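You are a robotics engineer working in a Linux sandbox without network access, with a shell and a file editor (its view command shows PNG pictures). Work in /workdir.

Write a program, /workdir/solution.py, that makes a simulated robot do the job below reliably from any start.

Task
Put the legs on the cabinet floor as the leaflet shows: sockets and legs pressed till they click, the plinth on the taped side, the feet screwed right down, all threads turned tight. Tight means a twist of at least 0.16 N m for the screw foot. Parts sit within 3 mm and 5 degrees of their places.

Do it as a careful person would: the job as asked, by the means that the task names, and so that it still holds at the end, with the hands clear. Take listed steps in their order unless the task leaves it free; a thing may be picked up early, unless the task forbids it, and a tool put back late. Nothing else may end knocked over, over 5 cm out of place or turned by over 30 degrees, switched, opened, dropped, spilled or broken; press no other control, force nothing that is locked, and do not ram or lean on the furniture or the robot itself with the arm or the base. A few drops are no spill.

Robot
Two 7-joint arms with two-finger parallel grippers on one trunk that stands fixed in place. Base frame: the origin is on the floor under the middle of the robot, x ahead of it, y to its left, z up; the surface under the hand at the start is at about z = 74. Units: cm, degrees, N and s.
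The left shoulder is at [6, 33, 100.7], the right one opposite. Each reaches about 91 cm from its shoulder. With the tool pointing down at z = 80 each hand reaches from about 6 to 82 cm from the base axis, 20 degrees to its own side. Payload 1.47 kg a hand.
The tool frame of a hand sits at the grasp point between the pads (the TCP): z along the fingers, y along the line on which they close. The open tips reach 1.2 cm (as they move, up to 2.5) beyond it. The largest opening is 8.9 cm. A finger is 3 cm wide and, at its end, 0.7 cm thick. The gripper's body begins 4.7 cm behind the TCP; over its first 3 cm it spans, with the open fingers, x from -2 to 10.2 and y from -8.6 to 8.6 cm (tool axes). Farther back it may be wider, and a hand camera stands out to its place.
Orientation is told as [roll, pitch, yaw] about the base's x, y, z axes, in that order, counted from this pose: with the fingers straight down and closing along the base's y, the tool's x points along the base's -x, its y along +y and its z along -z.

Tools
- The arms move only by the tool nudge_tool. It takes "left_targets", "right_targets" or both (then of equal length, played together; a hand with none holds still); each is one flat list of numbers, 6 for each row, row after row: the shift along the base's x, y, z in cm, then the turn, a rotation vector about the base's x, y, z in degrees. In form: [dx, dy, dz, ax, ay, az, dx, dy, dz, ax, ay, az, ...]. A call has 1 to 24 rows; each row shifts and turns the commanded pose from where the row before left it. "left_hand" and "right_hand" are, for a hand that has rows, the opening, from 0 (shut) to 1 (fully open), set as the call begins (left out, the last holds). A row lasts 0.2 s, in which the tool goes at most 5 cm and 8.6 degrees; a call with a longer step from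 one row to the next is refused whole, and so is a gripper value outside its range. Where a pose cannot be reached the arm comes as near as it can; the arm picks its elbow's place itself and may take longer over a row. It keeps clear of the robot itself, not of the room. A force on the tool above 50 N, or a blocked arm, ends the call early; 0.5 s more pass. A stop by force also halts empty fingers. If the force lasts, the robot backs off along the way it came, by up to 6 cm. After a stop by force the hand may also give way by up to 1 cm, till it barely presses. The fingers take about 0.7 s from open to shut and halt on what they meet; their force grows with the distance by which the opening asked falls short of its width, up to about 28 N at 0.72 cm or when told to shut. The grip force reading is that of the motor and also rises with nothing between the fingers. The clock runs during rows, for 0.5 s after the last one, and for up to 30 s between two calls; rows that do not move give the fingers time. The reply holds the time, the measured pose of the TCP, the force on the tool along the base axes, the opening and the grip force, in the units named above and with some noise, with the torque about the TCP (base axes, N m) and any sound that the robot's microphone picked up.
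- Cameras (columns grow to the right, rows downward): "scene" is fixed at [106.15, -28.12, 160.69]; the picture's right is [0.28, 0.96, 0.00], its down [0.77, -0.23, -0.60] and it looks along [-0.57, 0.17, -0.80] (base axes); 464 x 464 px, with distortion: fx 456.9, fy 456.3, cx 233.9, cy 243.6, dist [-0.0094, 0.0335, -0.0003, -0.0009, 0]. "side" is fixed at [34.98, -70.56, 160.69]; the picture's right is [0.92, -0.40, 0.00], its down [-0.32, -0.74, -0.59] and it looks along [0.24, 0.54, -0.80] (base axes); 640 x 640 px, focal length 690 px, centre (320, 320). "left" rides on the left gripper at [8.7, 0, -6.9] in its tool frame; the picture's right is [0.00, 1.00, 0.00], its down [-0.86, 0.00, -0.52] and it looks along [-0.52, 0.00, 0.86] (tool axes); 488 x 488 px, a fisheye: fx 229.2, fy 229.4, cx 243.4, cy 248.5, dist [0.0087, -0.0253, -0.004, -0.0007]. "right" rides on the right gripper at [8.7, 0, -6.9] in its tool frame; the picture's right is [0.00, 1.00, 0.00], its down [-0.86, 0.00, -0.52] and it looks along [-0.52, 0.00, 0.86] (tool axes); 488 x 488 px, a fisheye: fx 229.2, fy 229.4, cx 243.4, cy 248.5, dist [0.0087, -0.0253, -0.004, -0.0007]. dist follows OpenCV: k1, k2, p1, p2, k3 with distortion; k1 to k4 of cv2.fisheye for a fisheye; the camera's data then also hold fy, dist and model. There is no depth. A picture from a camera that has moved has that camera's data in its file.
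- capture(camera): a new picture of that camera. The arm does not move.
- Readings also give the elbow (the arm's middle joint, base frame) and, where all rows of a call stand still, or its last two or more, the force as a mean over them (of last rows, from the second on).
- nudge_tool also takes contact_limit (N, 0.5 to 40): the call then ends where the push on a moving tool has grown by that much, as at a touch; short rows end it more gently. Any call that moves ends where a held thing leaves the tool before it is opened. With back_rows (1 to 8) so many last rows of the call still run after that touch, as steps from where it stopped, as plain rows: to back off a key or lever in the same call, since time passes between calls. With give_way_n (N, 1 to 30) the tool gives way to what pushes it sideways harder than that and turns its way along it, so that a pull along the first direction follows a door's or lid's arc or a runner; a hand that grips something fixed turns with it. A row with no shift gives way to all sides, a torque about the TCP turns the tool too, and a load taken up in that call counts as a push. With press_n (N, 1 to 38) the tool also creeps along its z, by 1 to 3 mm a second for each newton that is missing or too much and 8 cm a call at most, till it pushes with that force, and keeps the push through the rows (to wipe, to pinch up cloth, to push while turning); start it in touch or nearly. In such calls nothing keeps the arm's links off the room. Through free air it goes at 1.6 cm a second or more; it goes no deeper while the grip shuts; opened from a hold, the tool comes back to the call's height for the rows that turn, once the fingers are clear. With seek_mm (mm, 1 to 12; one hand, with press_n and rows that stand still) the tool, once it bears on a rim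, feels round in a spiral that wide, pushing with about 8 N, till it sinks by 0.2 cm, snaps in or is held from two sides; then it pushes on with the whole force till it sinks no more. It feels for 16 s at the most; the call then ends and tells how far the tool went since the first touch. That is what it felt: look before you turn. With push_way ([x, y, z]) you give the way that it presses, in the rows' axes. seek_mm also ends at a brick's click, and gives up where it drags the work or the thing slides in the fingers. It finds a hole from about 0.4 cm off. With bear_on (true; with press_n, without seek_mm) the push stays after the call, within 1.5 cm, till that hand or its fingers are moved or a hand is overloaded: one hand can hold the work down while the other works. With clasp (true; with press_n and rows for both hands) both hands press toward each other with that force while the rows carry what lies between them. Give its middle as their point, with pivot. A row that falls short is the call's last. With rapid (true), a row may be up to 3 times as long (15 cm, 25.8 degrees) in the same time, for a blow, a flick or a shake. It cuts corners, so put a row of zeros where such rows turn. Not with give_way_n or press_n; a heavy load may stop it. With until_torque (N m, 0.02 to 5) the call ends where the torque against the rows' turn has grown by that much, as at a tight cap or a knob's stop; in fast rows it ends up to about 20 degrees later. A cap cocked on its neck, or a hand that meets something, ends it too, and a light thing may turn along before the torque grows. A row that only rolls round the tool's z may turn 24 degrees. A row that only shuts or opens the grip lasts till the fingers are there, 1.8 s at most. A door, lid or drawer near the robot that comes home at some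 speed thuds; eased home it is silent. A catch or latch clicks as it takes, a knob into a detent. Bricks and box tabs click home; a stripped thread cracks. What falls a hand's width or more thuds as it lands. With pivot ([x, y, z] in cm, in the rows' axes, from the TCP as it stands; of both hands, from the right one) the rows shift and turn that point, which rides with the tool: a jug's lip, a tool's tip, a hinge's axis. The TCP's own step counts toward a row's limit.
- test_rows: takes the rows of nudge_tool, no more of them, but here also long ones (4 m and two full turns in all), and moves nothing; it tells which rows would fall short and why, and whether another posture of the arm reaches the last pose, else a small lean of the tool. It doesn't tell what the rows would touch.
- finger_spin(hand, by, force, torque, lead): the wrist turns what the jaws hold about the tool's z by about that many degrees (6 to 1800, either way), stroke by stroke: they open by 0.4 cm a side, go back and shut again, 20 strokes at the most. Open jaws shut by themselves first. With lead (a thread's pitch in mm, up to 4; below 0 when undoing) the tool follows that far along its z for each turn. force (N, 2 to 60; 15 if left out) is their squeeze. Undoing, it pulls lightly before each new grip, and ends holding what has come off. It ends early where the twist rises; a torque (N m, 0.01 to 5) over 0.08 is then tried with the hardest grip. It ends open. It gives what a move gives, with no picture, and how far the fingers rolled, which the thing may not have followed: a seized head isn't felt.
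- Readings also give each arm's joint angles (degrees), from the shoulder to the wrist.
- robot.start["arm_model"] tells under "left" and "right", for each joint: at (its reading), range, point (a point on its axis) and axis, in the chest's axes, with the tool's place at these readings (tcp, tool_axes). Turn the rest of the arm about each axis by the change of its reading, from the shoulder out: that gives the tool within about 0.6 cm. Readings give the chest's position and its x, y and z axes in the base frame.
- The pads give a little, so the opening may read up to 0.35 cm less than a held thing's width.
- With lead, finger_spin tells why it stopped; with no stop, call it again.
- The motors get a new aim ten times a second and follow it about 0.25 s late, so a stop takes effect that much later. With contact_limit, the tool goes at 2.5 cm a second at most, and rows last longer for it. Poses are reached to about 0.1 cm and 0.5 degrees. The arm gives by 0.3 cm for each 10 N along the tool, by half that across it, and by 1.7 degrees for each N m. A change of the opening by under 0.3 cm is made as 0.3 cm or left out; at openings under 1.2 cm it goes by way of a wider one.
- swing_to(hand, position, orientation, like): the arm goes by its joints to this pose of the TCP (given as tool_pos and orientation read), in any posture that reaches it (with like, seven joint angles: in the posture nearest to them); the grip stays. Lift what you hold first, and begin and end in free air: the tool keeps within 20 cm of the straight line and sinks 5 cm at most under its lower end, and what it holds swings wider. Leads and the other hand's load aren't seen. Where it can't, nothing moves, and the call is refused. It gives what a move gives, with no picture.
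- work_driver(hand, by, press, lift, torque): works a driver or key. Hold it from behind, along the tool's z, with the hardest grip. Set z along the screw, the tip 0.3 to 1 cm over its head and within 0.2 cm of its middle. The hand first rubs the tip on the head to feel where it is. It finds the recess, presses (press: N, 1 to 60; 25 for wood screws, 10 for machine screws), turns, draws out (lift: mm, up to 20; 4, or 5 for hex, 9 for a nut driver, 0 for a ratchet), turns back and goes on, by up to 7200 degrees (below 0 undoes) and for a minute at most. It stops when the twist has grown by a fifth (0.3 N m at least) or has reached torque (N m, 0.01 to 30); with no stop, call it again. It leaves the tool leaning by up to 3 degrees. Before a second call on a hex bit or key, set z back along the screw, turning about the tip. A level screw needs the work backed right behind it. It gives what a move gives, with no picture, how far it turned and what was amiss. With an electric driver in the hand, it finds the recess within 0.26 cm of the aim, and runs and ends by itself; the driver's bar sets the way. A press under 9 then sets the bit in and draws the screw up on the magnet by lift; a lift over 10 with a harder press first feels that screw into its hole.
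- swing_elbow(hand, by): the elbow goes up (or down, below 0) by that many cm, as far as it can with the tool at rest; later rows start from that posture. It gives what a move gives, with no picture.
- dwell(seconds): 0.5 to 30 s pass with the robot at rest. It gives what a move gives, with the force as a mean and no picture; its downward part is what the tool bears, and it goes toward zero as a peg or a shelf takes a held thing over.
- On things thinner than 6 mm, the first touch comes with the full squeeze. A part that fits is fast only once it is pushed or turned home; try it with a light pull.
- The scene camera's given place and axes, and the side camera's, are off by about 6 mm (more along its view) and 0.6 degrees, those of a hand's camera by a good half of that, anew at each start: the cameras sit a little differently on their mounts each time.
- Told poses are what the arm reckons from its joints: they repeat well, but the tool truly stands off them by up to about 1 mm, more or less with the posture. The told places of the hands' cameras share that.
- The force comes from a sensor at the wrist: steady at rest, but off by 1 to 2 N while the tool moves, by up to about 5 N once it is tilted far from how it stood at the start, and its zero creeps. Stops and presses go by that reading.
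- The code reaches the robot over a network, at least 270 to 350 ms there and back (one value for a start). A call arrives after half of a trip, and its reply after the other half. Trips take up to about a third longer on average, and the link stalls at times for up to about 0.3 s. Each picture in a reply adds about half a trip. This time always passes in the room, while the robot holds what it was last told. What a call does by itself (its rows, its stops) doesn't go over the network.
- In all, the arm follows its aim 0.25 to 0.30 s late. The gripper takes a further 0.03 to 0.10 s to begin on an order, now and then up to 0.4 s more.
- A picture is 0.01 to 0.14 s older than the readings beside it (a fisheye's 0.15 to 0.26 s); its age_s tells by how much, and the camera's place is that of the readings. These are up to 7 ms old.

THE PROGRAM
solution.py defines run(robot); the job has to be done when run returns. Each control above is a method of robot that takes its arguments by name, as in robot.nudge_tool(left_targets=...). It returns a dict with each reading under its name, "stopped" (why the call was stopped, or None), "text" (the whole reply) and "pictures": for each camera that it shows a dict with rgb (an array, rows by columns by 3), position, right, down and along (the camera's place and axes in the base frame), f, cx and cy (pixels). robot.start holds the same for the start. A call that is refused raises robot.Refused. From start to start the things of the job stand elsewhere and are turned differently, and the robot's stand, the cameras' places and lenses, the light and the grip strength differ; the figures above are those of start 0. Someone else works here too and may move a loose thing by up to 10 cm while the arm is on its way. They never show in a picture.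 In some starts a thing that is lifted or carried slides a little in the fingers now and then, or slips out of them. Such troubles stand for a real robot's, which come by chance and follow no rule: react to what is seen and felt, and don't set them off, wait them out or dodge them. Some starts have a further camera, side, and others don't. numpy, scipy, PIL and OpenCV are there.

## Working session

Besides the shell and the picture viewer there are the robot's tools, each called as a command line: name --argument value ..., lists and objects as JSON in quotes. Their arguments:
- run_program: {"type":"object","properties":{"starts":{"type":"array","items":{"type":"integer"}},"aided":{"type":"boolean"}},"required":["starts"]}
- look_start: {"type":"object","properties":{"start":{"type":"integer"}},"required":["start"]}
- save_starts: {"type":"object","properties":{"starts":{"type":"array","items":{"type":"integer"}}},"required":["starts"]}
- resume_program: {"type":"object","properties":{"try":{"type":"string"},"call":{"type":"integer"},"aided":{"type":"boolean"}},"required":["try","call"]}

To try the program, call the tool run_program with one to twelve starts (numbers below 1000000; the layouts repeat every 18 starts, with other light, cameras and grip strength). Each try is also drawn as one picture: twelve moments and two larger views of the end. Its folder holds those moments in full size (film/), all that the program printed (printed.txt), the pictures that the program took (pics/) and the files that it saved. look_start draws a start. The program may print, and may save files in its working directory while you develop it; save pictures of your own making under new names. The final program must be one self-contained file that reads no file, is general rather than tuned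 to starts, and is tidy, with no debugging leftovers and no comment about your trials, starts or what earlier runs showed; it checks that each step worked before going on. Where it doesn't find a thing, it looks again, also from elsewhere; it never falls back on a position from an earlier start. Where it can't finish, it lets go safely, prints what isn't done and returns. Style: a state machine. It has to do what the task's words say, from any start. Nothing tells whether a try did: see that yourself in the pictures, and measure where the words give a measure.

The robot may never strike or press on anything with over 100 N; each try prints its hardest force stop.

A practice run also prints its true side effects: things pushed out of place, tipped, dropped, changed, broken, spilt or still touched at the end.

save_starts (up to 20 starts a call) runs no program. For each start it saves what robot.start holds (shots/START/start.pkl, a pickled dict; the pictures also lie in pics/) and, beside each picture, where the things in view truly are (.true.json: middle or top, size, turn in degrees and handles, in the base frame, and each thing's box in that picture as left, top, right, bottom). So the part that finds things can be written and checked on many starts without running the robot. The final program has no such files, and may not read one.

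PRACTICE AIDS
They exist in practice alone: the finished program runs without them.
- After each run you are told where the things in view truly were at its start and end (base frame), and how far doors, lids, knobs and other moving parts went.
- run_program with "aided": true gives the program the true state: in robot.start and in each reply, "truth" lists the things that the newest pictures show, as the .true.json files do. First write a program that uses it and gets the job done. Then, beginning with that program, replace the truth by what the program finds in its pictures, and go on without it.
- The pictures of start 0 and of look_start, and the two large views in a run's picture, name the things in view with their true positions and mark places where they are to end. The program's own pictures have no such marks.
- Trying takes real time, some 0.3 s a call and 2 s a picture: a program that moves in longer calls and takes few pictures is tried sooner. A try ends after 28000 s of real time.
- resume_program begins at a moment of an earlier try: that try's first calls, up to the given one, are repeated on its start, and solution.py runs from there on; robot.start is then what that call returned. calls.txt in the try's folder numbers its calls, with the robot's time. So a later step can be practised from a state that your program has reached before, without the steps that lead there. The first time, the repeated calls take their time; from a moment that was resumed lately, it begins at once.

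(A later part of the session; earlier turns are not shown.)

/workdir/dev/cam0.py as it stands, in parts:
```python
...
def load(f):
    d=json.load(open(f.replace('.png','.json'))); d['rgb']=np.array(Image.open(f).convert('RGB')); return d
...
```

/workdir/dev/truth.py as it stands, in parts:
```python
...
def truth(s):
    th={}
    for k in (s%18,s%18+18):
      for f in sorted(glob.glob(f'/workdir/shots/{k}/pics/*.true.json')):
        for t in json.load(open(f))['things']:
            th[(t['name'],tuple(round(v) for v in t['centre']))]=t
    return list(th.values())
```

```bash
cd /workdir && cat dev/cam0.py dev/base0.py dev/truth.py dev/mont.py && cat dev/truth.txt | head -60
```

```text
import json, numpy as np, cv2
from PIL import Image
def load(f):
    d=json.load(open(f.replace('.png','.json'))); d['rgb']=np.array(Image.open(f).convert('RGB')); return d
def project(d,P):
    P=np.asarray(P,float); R=np.array([d['right'],d['down'],d['along']],float)
    X=(P-np.array(d['position']))@R.T
    x,y,z=X[...,0],X[...,1],X[...,2]
    fy=d.get('fy',d['f'])
    if d.get('model')=='fisheye':
        r=np.hypot(x,y)+1e-12; t=np.arctan2(r,z); k=d['dist']; t2=t*t
        td=t*(1+t2*(k[0]+t2*(k[1]+t2*(k[2]+t2*k[3]))))
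        u=x/r*td; v=y/r*td
        u=np.where(t>1.25,-9,u)
    else:
        u=x/z; v=y/z
        if d.get('model')=='radial':
            k=d['dist']; r2=u*u+v*v; g=1+k[0]*r2+k[1]*r2*r2
            u,v=u*g+2*k[2]*u*v+k[3]*(r2+2*u*u), v*g+k[2]*(r2+2*v*v)+2*k[3]*u*v
    return np.stack([d['f']*u+d['cx'],fy*v+d['cy']],-1)
def plane(d,o,ex,ey,nx,ny,res):
    a,b=np.meshgrid((np.arange(nx)-(nx-1)/2)*res,(np.arange(ny)-(ny-1)/2)*res)
    P=np.array(o,float)+a[...,None]*np.array(ex,float)+b[...,None]*np.array(ey,float)
    uv=project(d,P).astype(np.float32)
    return cv2.remap(d['rgb'],uv[...,0],uv[...,1],cv2.INTER_CUBIC)
def grid(im,res,step=1.0):
    im=im.copy(); ny,nx=im.shape[:2]
    for k in range(-100,100):
        for j in range(-100,100):
            x=(nx-1)/2+k*step/res; y=(ny-1)/2+j*step/res
            if 0<=x<nx and 0<=y<ny: cv2.circle(im,(int(round(x)),int(round(y))),2 if k%5==0 and j%5==0 else 1,(255,0,0) if k and j else (0,200,0),-1)
    return im
def gam(im,g=0.6): return (255*(im/255.)**g).astype(np.uint8)
import math, time, pickle
import numpy as np
from scipy.spatial.transform import Rotation as Rot
R0 = np.diag([-1.0, 1.0, -1.0])
def rpy(r, p, y):
    return Rot.from_euler('xyz', [r, p, y], degrees=True).as_matrix() @ R0
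class B:
    def __init__(s, robot):
        s.r = robot; s.last = robot.start; s.log = []; s.n=0
    def call(s, name, quiet=False, **kw):
        t = time.time()
        o = getattr(s.r, name)(**kw)
        if 'left_tool_pos' in o: s.last = o
        s.log.append((name, kw, {k: v for k, v in o.items() if k != 'pictures'}))
        s.n+=1
        if not quiet:
            print('---', s.n, name, {k: (v if not k.endswith('targets') else len(v)//6) for k, v in kw.items()}, 'real %.1f' % (time.time() - t), list(o.get('pictures', {})))
        return o
    def pose(s, h):
        return np.array(s.last[h + '_tool_pos'], float), rpy(*s.last[h + '_orientation'])
    def show(s, h):
        o=s.last
        print('   ', o['clock'], h, o[h+'_tool_pos'], o[h+'_orientation'], 'F', o[h+'_force'], 'T', o[h+'_torque'], 'w', o[h+'_width'], o[h+'_grasp_force'], 'q', o[h+'_joint angles'], 'stop', o['stopped'])
        ex=[l for l in o['text'].split('\n') if not (l.startswith(('left_','right_','chest','clock')))]
        if ex: print('      ', ex)
    def go(s, h, p, R=None, step=4.0, ang=8.0, **kw):
        p0, Ra = s.pose(h)
        if R is None: R = Ra
        d = np.array(p, float) - p0
        w = np.degrees(Rot.from_matrix(R @ Ra.T).as_rotvec())
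        n = max(1, math.ceil(max(np.linalg.norm(d) / step, np.linalg.norm(w) / ang)))
        row = list(np.r_[d, w] / n)
        while n > 0:
            k = min(n, 24); n -= k
            o = s.call('nudge_tool', **{h + '_targets': [float(x) for x in row] * k}, **kw)
            s.show(h)
            if o['stopped']: break
        return o
    def grip(s,h,v,n=4):
        o=s.call('nudge_tool', **{h + '_targets': [0.0]*6*n, h+'_hand':v}); s.show(h); return o
    def cap(s, c):
        return s.call('capture', camera=c)
    def save(s):
        pickle.dump(s.log, open('log.pkl', 'wb'))
def touch(b,h,dist,lim=3,step=0.25):
    n=min(24,math.ceil(dist/step))
    o=b.call('nudge_tool', **{h+'_targets':[0,0,-dist/n,0,0,0]*n}, contact_limit=lim); b.show(h); return o
def press(b,h,f,n=8,**kw):
    o=b.call('nudge_tool', **{h+'_targets':[0.0]*6*n}, press_n=f,**kw); b.show(h); return o
def rel(b,h,d,**kw):
    p,R=b.pose(h); return b.go(h,p+np.array(d,float),R,**kw)
def tr(o,name):
    print('      T',[(t['centre'],t['yaw'],t['tilt']) for t in o.get('truth',[]) if name in t['name']])
class C:
    """tracked commanded pose"""
    def __init__(s,b,h): s.b=b; s.h=h; s.sync()
    def sync(s): s.p,s.R=s.b.pose(s.h)
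    def go(s,p,R=None,step=4.0,ang=8.0,tail=0,**kw):
        if R is None: R=s.R
        d=np.array(p,float)-s.p; w=np.degrees(Rot.from_matrix(R@s.R.T).as_rotvec())
        n=max(1,math.ceil(max(np.linalg.norm(d)/step,np.linalg.norm(w)/ang)))
        rows=[list(map(float,np.r_[d,w]/n))]*n+[[0.0]*6]*tail
        while rows:
            o=s.b.call('nudge_tool',quiet=True,**{s.h+'_targets':sum(rows[:24],[])},**kw); rows=rows[24:]
        s.p=np.array(p,float); s.R=R
        pm,Rm=s.b.pose(s.h)
        print(s.b.n,'err',(pm-s.p).round(2),np.degrees(Rot.from_matrix(Rm@R.T).as_rotvec()).round(1),o['stopped'])
        return o
B.show=lambda s,h:None
_c=B.call
B.call=lambda s,name,quiet=True,**kw:_c(s,name,True,**kw)
import json,glob,numpy as np
def truth(s):
    th={}
    for k in (s%18,s%18+18):
      for f in sorted(glob.glob(f'/workdir/shots/{k}/pics/*.true.json')):
        for t in json.load(open(f))['things']:
            th[(t['name'],tuple(round(v) for v in t['centre']))]=t
    return list(th.values())
import sys
from PIL import Image
def mont(files, out='dev/v/a.png', size=730, cols=2, gamma=0.75):
    rows=(len(files)+cols-1)//cols
    W=Image.new('RGB',(cols*size,rows*size))
    for i,f in enumerate(files):
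        W.paste(Image.open(f).convert('RGB').resize((size,size),Image.BICUBIC).point(lambda v:255*(v/255)**gamma),((i%cols)*size,(i//cols)*size))
    W.save(out)
if __name__=='__main__':
    mont(sys.argv[4:],sys.argv[1],int(sys.argv[2]),int(sys.argv[3]))
=== start 0 ['left', 'right', 'scene', 'side']
   cabinet floor panel [55.1, -15.5, 74.9] [28.0, 27.0, 1.8] 86.0 0 {}
   cabinet leg [45.4, 8.5, 79.3] [2.9, 2.9, 7.8] -90.0 0 {}
   cabinet leg [52.8, 8.5, 79.3] [2.9, 2.9, 7.8] -90.0 0 {}
   cabinet leg [60.2, 8.5, 79.3] [2.9, 2.9, 7.8] -90.0 0 {}
   cabinet leg [75.1, 14.7, 75.4] [2.9, 2.9, 7.8] -6.0 90 {}
   foot board [56.5, -42.5, 76.1] [21.0, 30.0, 4.2] -90.0 0 {}
   leg board [56.5, 14.5, 75.2] [21.0, 30.0, 2.4] -90.0 0 {}
   leg socket [45.4, 19.3, 77.2] [5.8, 5.8, 3.9] -90.0 0 {}
   leg socket [52.8, 19.3, 77.2] [5.8, 5.8, 3.9] -90.0 0 {}
   leg socket [60.2, 19.3, 77.2] [5.8, 5.8, 3.9] -90.0 0 {}
   leg socket [67.6, 19.3, 77.2] [5.8, 5.8, 3.9] -90.0 0 {}
   plinth board [56.5, -46.1, 79.8] [28.0, 7.2, 6.8] 0.0 0 {}
   screw foot [45.4, -36.3, 76.3] [4.8, 4.8, 3.2] -90.0 0 {}
   screw foot [52.8, -36.3, 76.3] [4.8, 4.8, 3.2] -90.0 0 {}
   screw foot [60.2, -36.3, 76.3] [4.8, 4.8, 3.2] -90.0 0 {}
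   screw foot [67.6, -36.3, 76.3] [4.8, 4.8, 3.2] -90.0 0 {}
=== start 1 ['left', 'right', 'scene', 'side']
   cabinet floor panel [64.4, -1.8, 74.9] [28.0, 27.0, 1.8] -93.0 0 {}
   cabinet leg [56.0, 21.6, 79.3] [2.9, 2.9, 7.8] -95.0 0 {}
   cabinet leg [63.4, 21.0, 79.3] [2.9, 2.9, 7.8] -95.0 0 {}
   cabinet leg [70.7, 20.4, 79.3] [2.9, 2.9, 7.8] -95.0 0 {}
   cabinet leg [85.0, 22.0, 75.4] [2.9, 2.9, 7.8] 5.0 90 {}
   foot board [68.9, -31.9, 76.1] [21.0, 30.0, 4.2] -91.0 0 {}
   leg socket [56.9, 32.4, 77.2] [5.8, 5.8, 3.9] -95.0 0 {}
   leg socket [64.3, 31.8, 77.2] [5.8, 5.8, 3.9] -95.0 0 {}
   leg socket [71.6, 31.1, 77.2] [5.8, 5.8, 3.9] -95.0 0 {}
   leg socket [79.0, 30.5, 77.2] [5.8, 5.8, 3.9] -95.0 0 {}
   plinth board [68.9, -35.4, 79.8] [28.0, 7.2, 6.8] -1.0 0 {}
   screw foot [58.0, -25.4, 76.3] [4.8, 4.8, 3.2] -91.0 0 {}
   screw foot [65.4, -25.6, 76.3] [4.8, 4.8, 3.2] -91.0 0 {}
   screw foot [72.8, -25.7, 76.3] [4.8, 4.8, 3.2] -91.0 0 {}
   screw foot [80.2, -25.9, 76.3] [4.8, 4.8, 3.2] -91.0 0 {}
=== start 2 ['left', 'right', 'scene', 'side']
   cabinet floor panel [62.5, -19.0, 74.9] [28.0, 27.0, 1.8] -90.0 0 {}
   cabinet leg [50.4, 3.5, 79.3] [2.9, 2.9, 7.8] -90.0 0 {}
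   cabinet leg [57.8, 3.5, 79.3] [2.9, 2.9, 7.8] -90.0 0 {}
   cabinet leg [65.2, 3.5, 79.3] [2.9, 2.9, 7.8] -90.0 0 {}
   cabinet leg [80.7, -1.2, 75.4] [2.9, 2.9, 7.8] -15.0 90 {}
   foot board [61.9, -48.0, 76.1] [21.0, 30.0, 4.2] -79.0 0 {}
   leg board [61.5, 9.5, 75.2] [21.0, 30.0, 2.4] -90.0 0 {}
   leg socket [50.4, 14.3, 77.2] [5.8, 5.8, 3.9] -90.0 0 {}
   leg socket [57.8, 14.3, 77.2] [5.8, 5.8, 3.9] -90.0 0 {}
   leg socket [65.2, 14.3, 77.2] [5.8, 5.8, 3.9] -90.0 0 {}
   leg socket [72.6, 14.3, 77.2] [5.8, 5.8, 3.9] -90.0 0 {}
   plinth board [62.6, -51.5, 79.8] [28.0, 7.2, 6.8] 11.0 0 {}
   screw foot [49.9, -43.9, 76.3] [4.8, 4.8, 3.2] -79.0 0 {}
   screw foot [57.2, -42.6, 76.3] [4.8, 4.8, 3.2] -79.0 0 {}
   screw foot [64.4, -41.2, 76.3] [4.8, 4.8, 3.2] -79.0 0 {}
   screw foot [71.7, -39.9, 76.3] [4.8, 4.8, 3.2] -79.0 0 {}
=== start 3 ['left', 'right', 'scene', 'side']
   cabinet floor panel [62.0, -13.0, 74.9] [28.0, 27.0, 1.8] -88.0 0 {}
   cabinet leg [50.4, 8.5, 79.3] [2.9, 2.9, 7.8] -90.0 0 {}
   cabinet leg [57.8, 8.5, 79.3] [2.9, 2.9, 7.8] -90.0 0 {}
   cabinet leg [65.2, 8.5, 79.3] [2.9, 2.9, 7.8] -90.0 0 {}
   cabinet leg [79.7, 12.1, 75.4] [2.9, 2.9, 7.8] 12.0 90 {}
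   foot board [63.4, -42.3, 76.1] [21.0, 30.0, 4.2] -84.0 0 {}
   leg board [61.5, 14.5, 75.2] [21.0, 30.0, 2.4] -90.0 0 {}
   leg socket [50.4, 19.3, 77.2] [5.8, 5.8, 3.9] -90.0 0 {}
   leg socket [57.8, 19.3, 77.2] [5.8, 5.8, 3.9] -90.0 0 {}
```

View /workdir/start0/pics/000_scene.png

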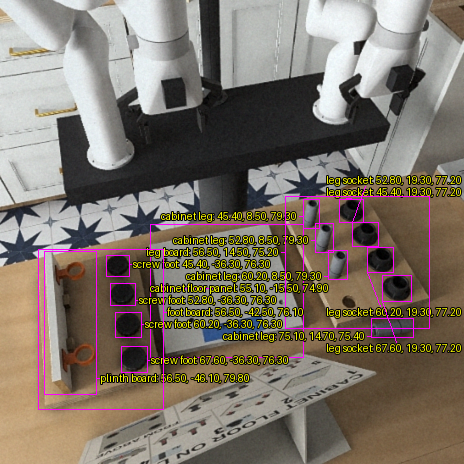

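```bash
cd /workdir && python -c "
import sys; sys.path.insert(0,'dev')
from truth import truth
for s in range(18):
    T=truth(s)
    def g(n): return [t for t in T if t['name']==n]
    p=g('cabinet floor panel')[0]
    f=lambda t:'(%.0f,%.0f|%.0f)'%(t['centre'][0],t['centre'][1],t['yaw'])
    print(s,'P',f(p),'LB',[f(t) for t in g('leg board')],'FB',[f(t) for t in g('foot board')],'pl',[f(t) for t in g('plinth board')],'lying',[f(t) for t in g('cabinet leg') if t['tilt']>5],'nleg',len(g('cabinet leg')),'foot',[(f(t),t['centre'][2],t['tilt']) for t in g('screw foot') if abs(t['centre'][2]-76.3)>0.15 or t['tilt']>3],[f(t) for t in g('leg leaflet')])
"; cat shots/0/pics/000_left.json; python - <<'E'
import pickle
d=pickle.load(open('/workdir/shots/0/start.pkl','rb'))
print(d.keys())
print({k:(v if k!='rgb' else v.shape) for k,v in d['pictures']['left'].items()})
print({k:(v if k!='rgb' else v.shape) for k,v in d['pictures']['scene'].items()})
print({k:(v if k!='rgb' else v.shape) for k,v in d['pictures']['side'].items()})
print(d['arm_model'])
E
for s in $(seq 0 35); do echo -n "$s:$(ls shots/$s/pics/*side.png 2>/dev/null | wc -l) "; done
```

```text
0 P (55,-16|86) LB ['(56,14|-90)'] FB ['(56,-42|-90)'] pl ['(56,-46|0)'] lying ['(75,15|-6)'] nleg 4 foot [] []
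1 P (64,-2|-93) LB ['(68,27|-95)'] FB ['(69,-32|-91)'] pl ['(69,-35|-1)'] lying ['(85,22|5)'] nleg 4 foot [] []
2 P (62,-19|-90) LB ['(62,10|-90)'] FB ['(62,-48|-79)'] pl ['(63,-52|11)'] lying ['(81,-1|-15)'] nleg 4 foot [] []
3 P (62,-13|-88) LB ['(62,14|-90)'] FB ['(63,-42|-84)'] pl ['(64,-46|6)'] lying ['(80,12|12)'] nleg 4 foot [] []
4 P (70,-13|-88) LB ['(66,14|-90)'] FB ['(67,-42|-93)'] pl ['(67,-45|-3)'] lying ['(88,9|63)'] nleg 4 foot [] []
5 P (60,-14|6) LB ['(63,14|-90)'] FB ['(62,-42|-86)'] pl ['(62,-46|4)'] lying ['(82,15|-18)'] nleg 4 foot [] []
6 P (56,-13|-90) LB ['(56,14|-90)'] FB ['(57,-42|-85)'] pl ['(57,-45|5)'] lying ['(75,12|-6)'] nleg 4 foot [] []
7 P (59,-12|-89) LB ['(56,14|-90)'] FB ['(57,-41|-95)'] pl ['(56,-45|-5)'] lying ['(76,9|81)'] nleg 4 foot [] []
8 P (49,-19|-85) LB ['(53,11|-88)'] FB ['(52,-48|-86)'] pl ['(52,-52|4)'] lying ['(73,15|17)'] nleg 4 foot [] []
9 P (65,-9|-174) LB ['(68,20|-93)'] FB ['(64,-38|-88)'] pl ['(64,-41|2)'] lying ['(86,18|2)'] nleg 4 foot [('(81,-30|-158)', 75.6, 50)] []
10 P (59,-18|-96) LB ['(62,10|-90)'] FB ['(61,-47|-91)'] pl ['(61,-50|-1)'] lying ['(79,12|-4)'] nleg 4 foot [] []
11 P (60,-8|-93) LB ['(58,20|-91)'] FB ['(54,-36|-88)'] pl ['(55,-40|2)'] lying [] nleg 4 foot [('(74,-40|7)', 75.6, 0)] []
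12 P (60,-13|-92) LB ['(56,14|-90)'] FB ['(56,-42|-93)'] pl ['(56,-46|-3)'] lying ['(75,13|126)'] nleg 4 foot [] []
13 P (56,-2|-1) LB ['(57,25|-90)'] FB ['(58,-31|-93)'] pl ['(58,-35|-3)'] lying ['(75,17|-14)'] nleg 4 foot [] []
14 P (69,-4|-91) LB ['(66,24|-90)'] FB ['(66,-33|-81)'] pl ['(67,-37|9)'] lying ['(89,19|76)'] nleg 4 foot [] []
15 P (49,-18|-101) LB ['(54,11|-90)'] FB ['(52,-48|-90)'] pl ['(52,-51|0)'] lying ['(72,16|30)'] nleg 4 foot [] []
16 P (60,-19|-88) LB ['(62,10|-90)'] FB [] pl ['(62,-52|6)'] lying ['(80,6|-5)'] nleg 4 foot [] []
17 P (57,-14|-8) LB ['(56,14|-90)'] FB ['(56,-42|-90)'] pl ['(56,-46|0)'] lying ['(74,10|1)'] nleg 4 foot [('(39,-36|23)', 75.6, 50)] []
{"position": [33.17, 19.65, 110.12], "right": [0.0033, 1.0, -0.003], "down": [0.8563, -0.0013, 0.5165], "along": [0.5165, -0.0042, -0.8563], "f": 229.2, "cx": 243.4, "cy": 248.5, "fy": 229.4, "dist": [0.0087, -0.0253, -0.004, -0.0007], "model": "fisheye", "age_s": 0.196}dict_keys(['stopped', 'text', 'clock', 'left_tool_pos', 'left_orientation', 'left_force', 'left_torque', 'left_width', 'left_grasp_force', 'left_joint angles', 'left_elbow', 'right_tool_pos', 'right_orientation', 'right_force', 'right_torque', 'right_width', 'right_grasp_force', 'right_joint angles', 'right_elbow', 'chest position', 'chest axes', 'pictures', 'arm_model'])
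{'position': array([ 33.17,  19.65, 110.12]), 'right': array([ 0.0033,  1.    , -0.003 ]), 'down': array([ 0.8563, -0.0013,  0.5165]), 'along': array([ 0.5165, -0.0042, -0.8563]), 'f': 229.2, 'cx': 243.4, 'cy': 248.5, 'fy': 229.4, 'dist': array([ 0.0087, -0.0253, -0.004 , -0.0007]), 'model': 'fisheye', 'age_s': 0.196, 'rgb': (488, 488, 3)}
{'position': array([106.15, -28.12, 160.69]), 'right': array([0.2813, 0.9596, 0.    ]), 'down': array([ 0.7705, -0.2259, -0.596 ]), 'along': array([-0.5719,  0.1677, -0.803 ]), 'f': 456.9, 'cx': 233.9, 'cy': 243.6, 'fy': 456.3, 'dist': array([-0.0094,  0.0335, -0.0003, -0.0009,  0.    ]), 'model': 'radial', 'age_s': 0.085, 'rgb': (464, 464, 3)}
{'position': array([ 34.98, -70.56, 160.69]), 'right': array([ 0.9154, -0.4027,  0.    ]), 'down': array([-0.3238, -0.736 , -0.5945]), 'along': array([ 0.2394,  0.5442, -0.8041]), 'f': 689.7, 'cx': 320.0, 'cy': 320.0, 'age_s': 0.056, 'rgb': (640, 640, 3)}
{'left': {'at': [38.57, -19.42, -15.66, 125.04, -5.24, 73.71, -154.85], 'range': [[-175.0, 175.0], [-116.0, 118.0], [-175.0, 175.0], [-3.0, 181.0], [-175.0, 175.0], [-95.0, 178.0], [-175.0, 175.0]], 'point': [[6.0, 33.0, 0.0], [6.0, 33.0, 0.0], [-1.62, 39.07, 27.63], [2.99, 37.21, 29.31], [34.99, 22.91, 27.16], [34.99, 22.91, 27.16], [41.87, 19.65, 17.47]], 'axis': [[0.0, 0.0, -1.0], [0.6234, 0.7819, 0.0], [0.26, -0.2073, -0.9431], [0.4013, 0.9116, -0.0898], [-0.8684, 0.4098, 0.2793], [0.4262, 0.9046, -0.0021], [-0.0003, 0.0025, 1.0]], 'slides': [False, False, False, False, False, False, False], 'tcp': [41.88, 19.61, 2.49], 'tool_axes': [[-1.0, 0.0012, -0.0003], [0.0012, 1.0, -0.0025], [0.0003, -0.0025, -1.0]]}, 'right': {'at': [80.8, -30.51, -46.05, 116.62, -21.54, 85.89, -139.37], 'range': [[-175.0, 175.0], [-116.0, 118.0], [-175.0, 175.0], [-3.0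, 181.0], [-175.0, 175.0], [-95.0, 178.0], [-175.0, 175.0]], 'point': [[6.0, -33.0, 0.0], [6.0, -33.0, 0.0], [3.62, -47.69, 25.24], [7.85, -45.19, 27.09], [36.03, -24.78, 31.86], [36.03, -24.78, 31.86], [41.8, -19.83, 22.16]], 'axis': [[0.0, 0.0, 1.0], [-0.9871, 0.1599, 0.0], [-0.0812, -0.5012, 0.8615], [-0.5859, 0.7232, 0.3656], [0.7572, 0.6493, -0.0709], [-0.651, 0.7591, -0.0006], [0.001, 0.0, -1.0]], 'slides': [False, False, False, False, False, False, False], 'tcp': [41.82, -19.83, 7.18], 'tool_axes': [[-1.0, 0.0002, -0.001], [0.0002, 1.0, 0.0], [0.001, 0.0, -1.0]]}}
0:1 1:1 2:1 3:1 4:1 5:1 6:1 7:1 8:1 9:1 10:1 11:1 12:1 13:1 14:1 15:1 16:1 17:1 18:1 19:1 20:1 21:1 22:1 23:1 24:1 25:1 26:1 27:1 28:1 29:1 30:1 31:1 32:1 33:1 34:1 35:1 
```

```bash
cd /workdir && python dev/mont.py dev/v/a.png 464 4 $(for s in 0 1 2 3 4 5 6 7 8 9 10 11; do ls shots/$s/pics/000_scene.png; done) && python dev/mont.py dev/v/b.png 464 4 $(for s in 12 13 14 15 16 17 18 19 20 21 22 23; do ls shots/$s/pics/000_scene.png; done)
```

```text
(no output)
```

View /workdir/dev/v/a.png

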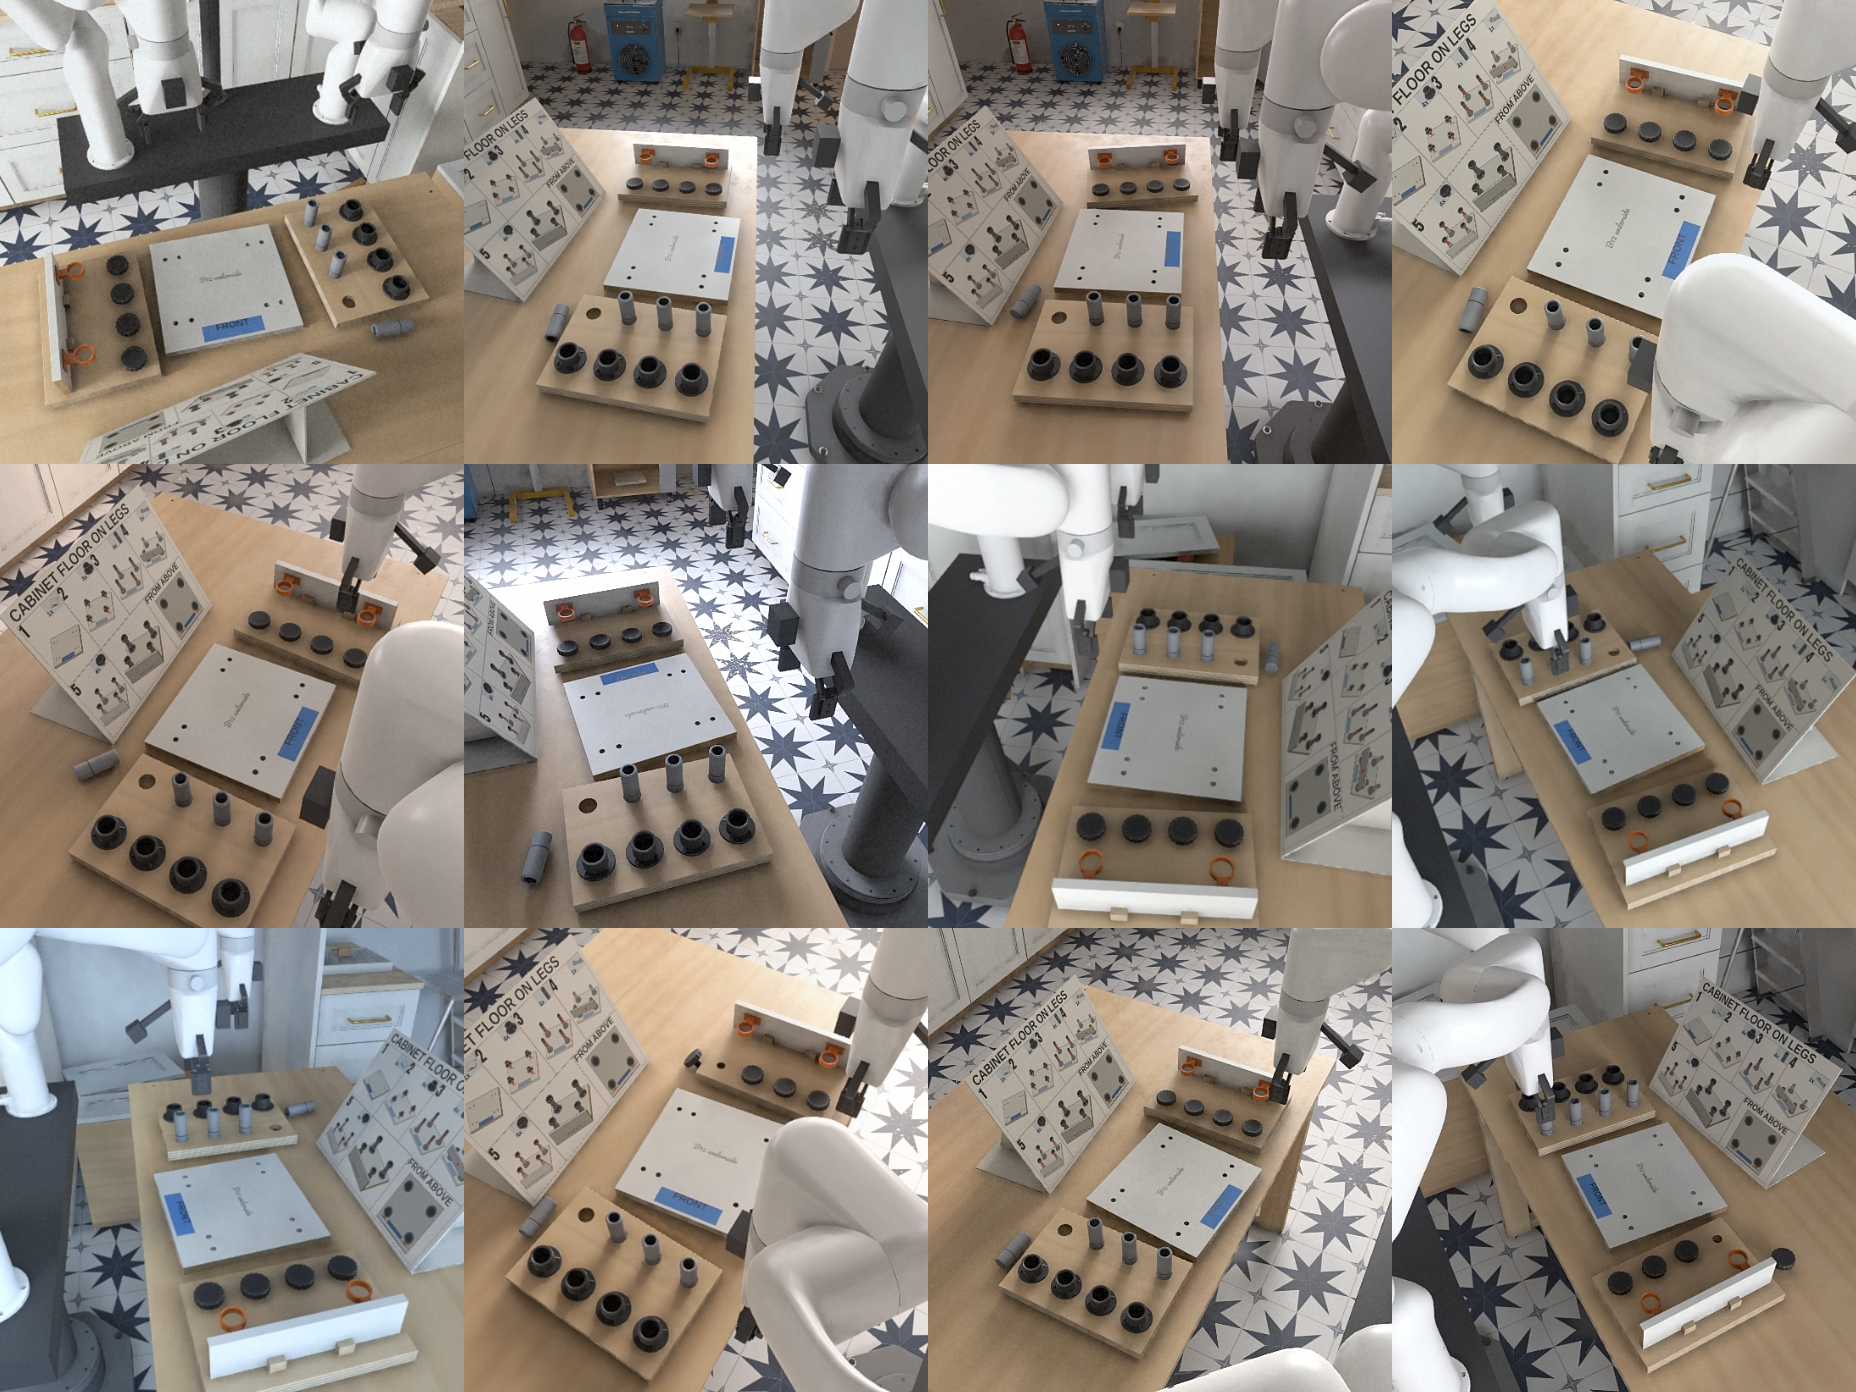

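```bash
cd /workdir && python dev/mont.py dev/v/a.png 488 4 $(for s in 0 4 5 9 14 17; do ls shots/$s/pics/000_left.png shots/$s/pics/000_right.png; done)
```

```text
(no output)
```

View /workdir/dev/v/a.png

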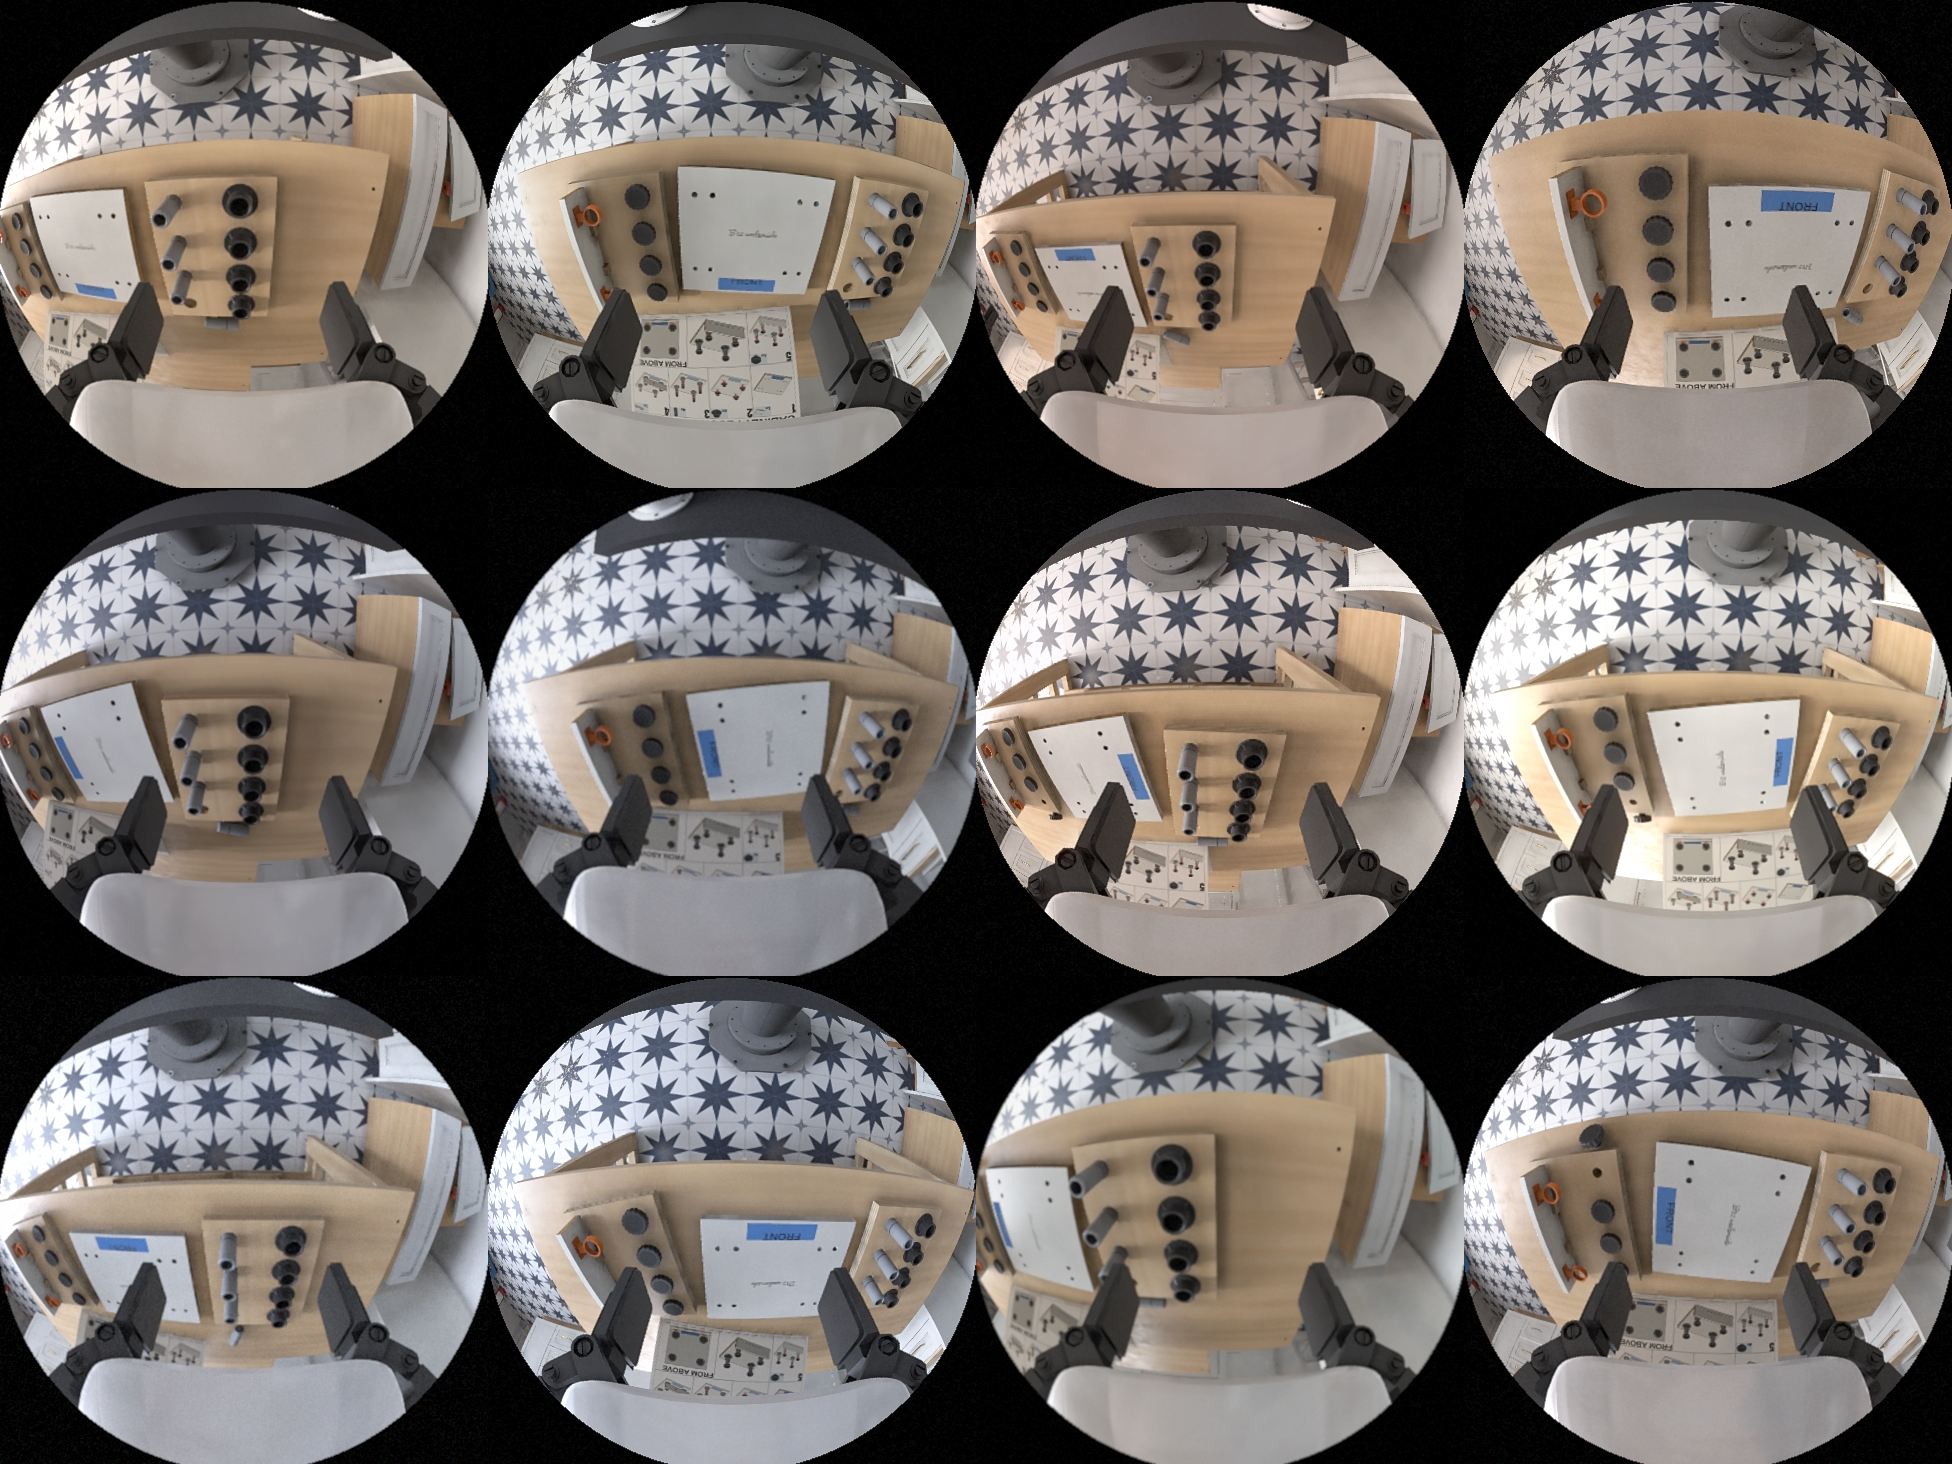

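```bash
cd /workdir
python dev/mont.py dev/v/a.png 700 2 runs/006_start6/pics/08[0-6]_scene.png 2>&1 | tail -1; ls runs/006_start6/pics | grep png | tr '\n' ' '; ls runs
```

```text
000_left.png 000_right.png 000_scene.png 000_side.png 011_left.png 018_left.png 038_left.png 046_left.png 052_left.png 054_left.png 057_left.png 062_left.png 067_left.png 071_left.png 074_left.png 076_scene.png 078_scene.png 080_scene.png 082_scene.png 084_scene.png 086_scene.png 091_left.png 095_right.png 098_right.png 101_right.png 105_right.png 107_right.png 108_side.png 109_scene.png 002_start9
003_start0
004_start6
005_start6
006_start6
```

```bash
cd /workdir && python dev/mont.py dev/v/a.png 660 3 runs/006_start6/pics/0{76,80,84}_scene.png runs/006_start6/pics/{098,105}_right.png runs/006_start6/pics/108_side.png
```

```text
(no output)
```

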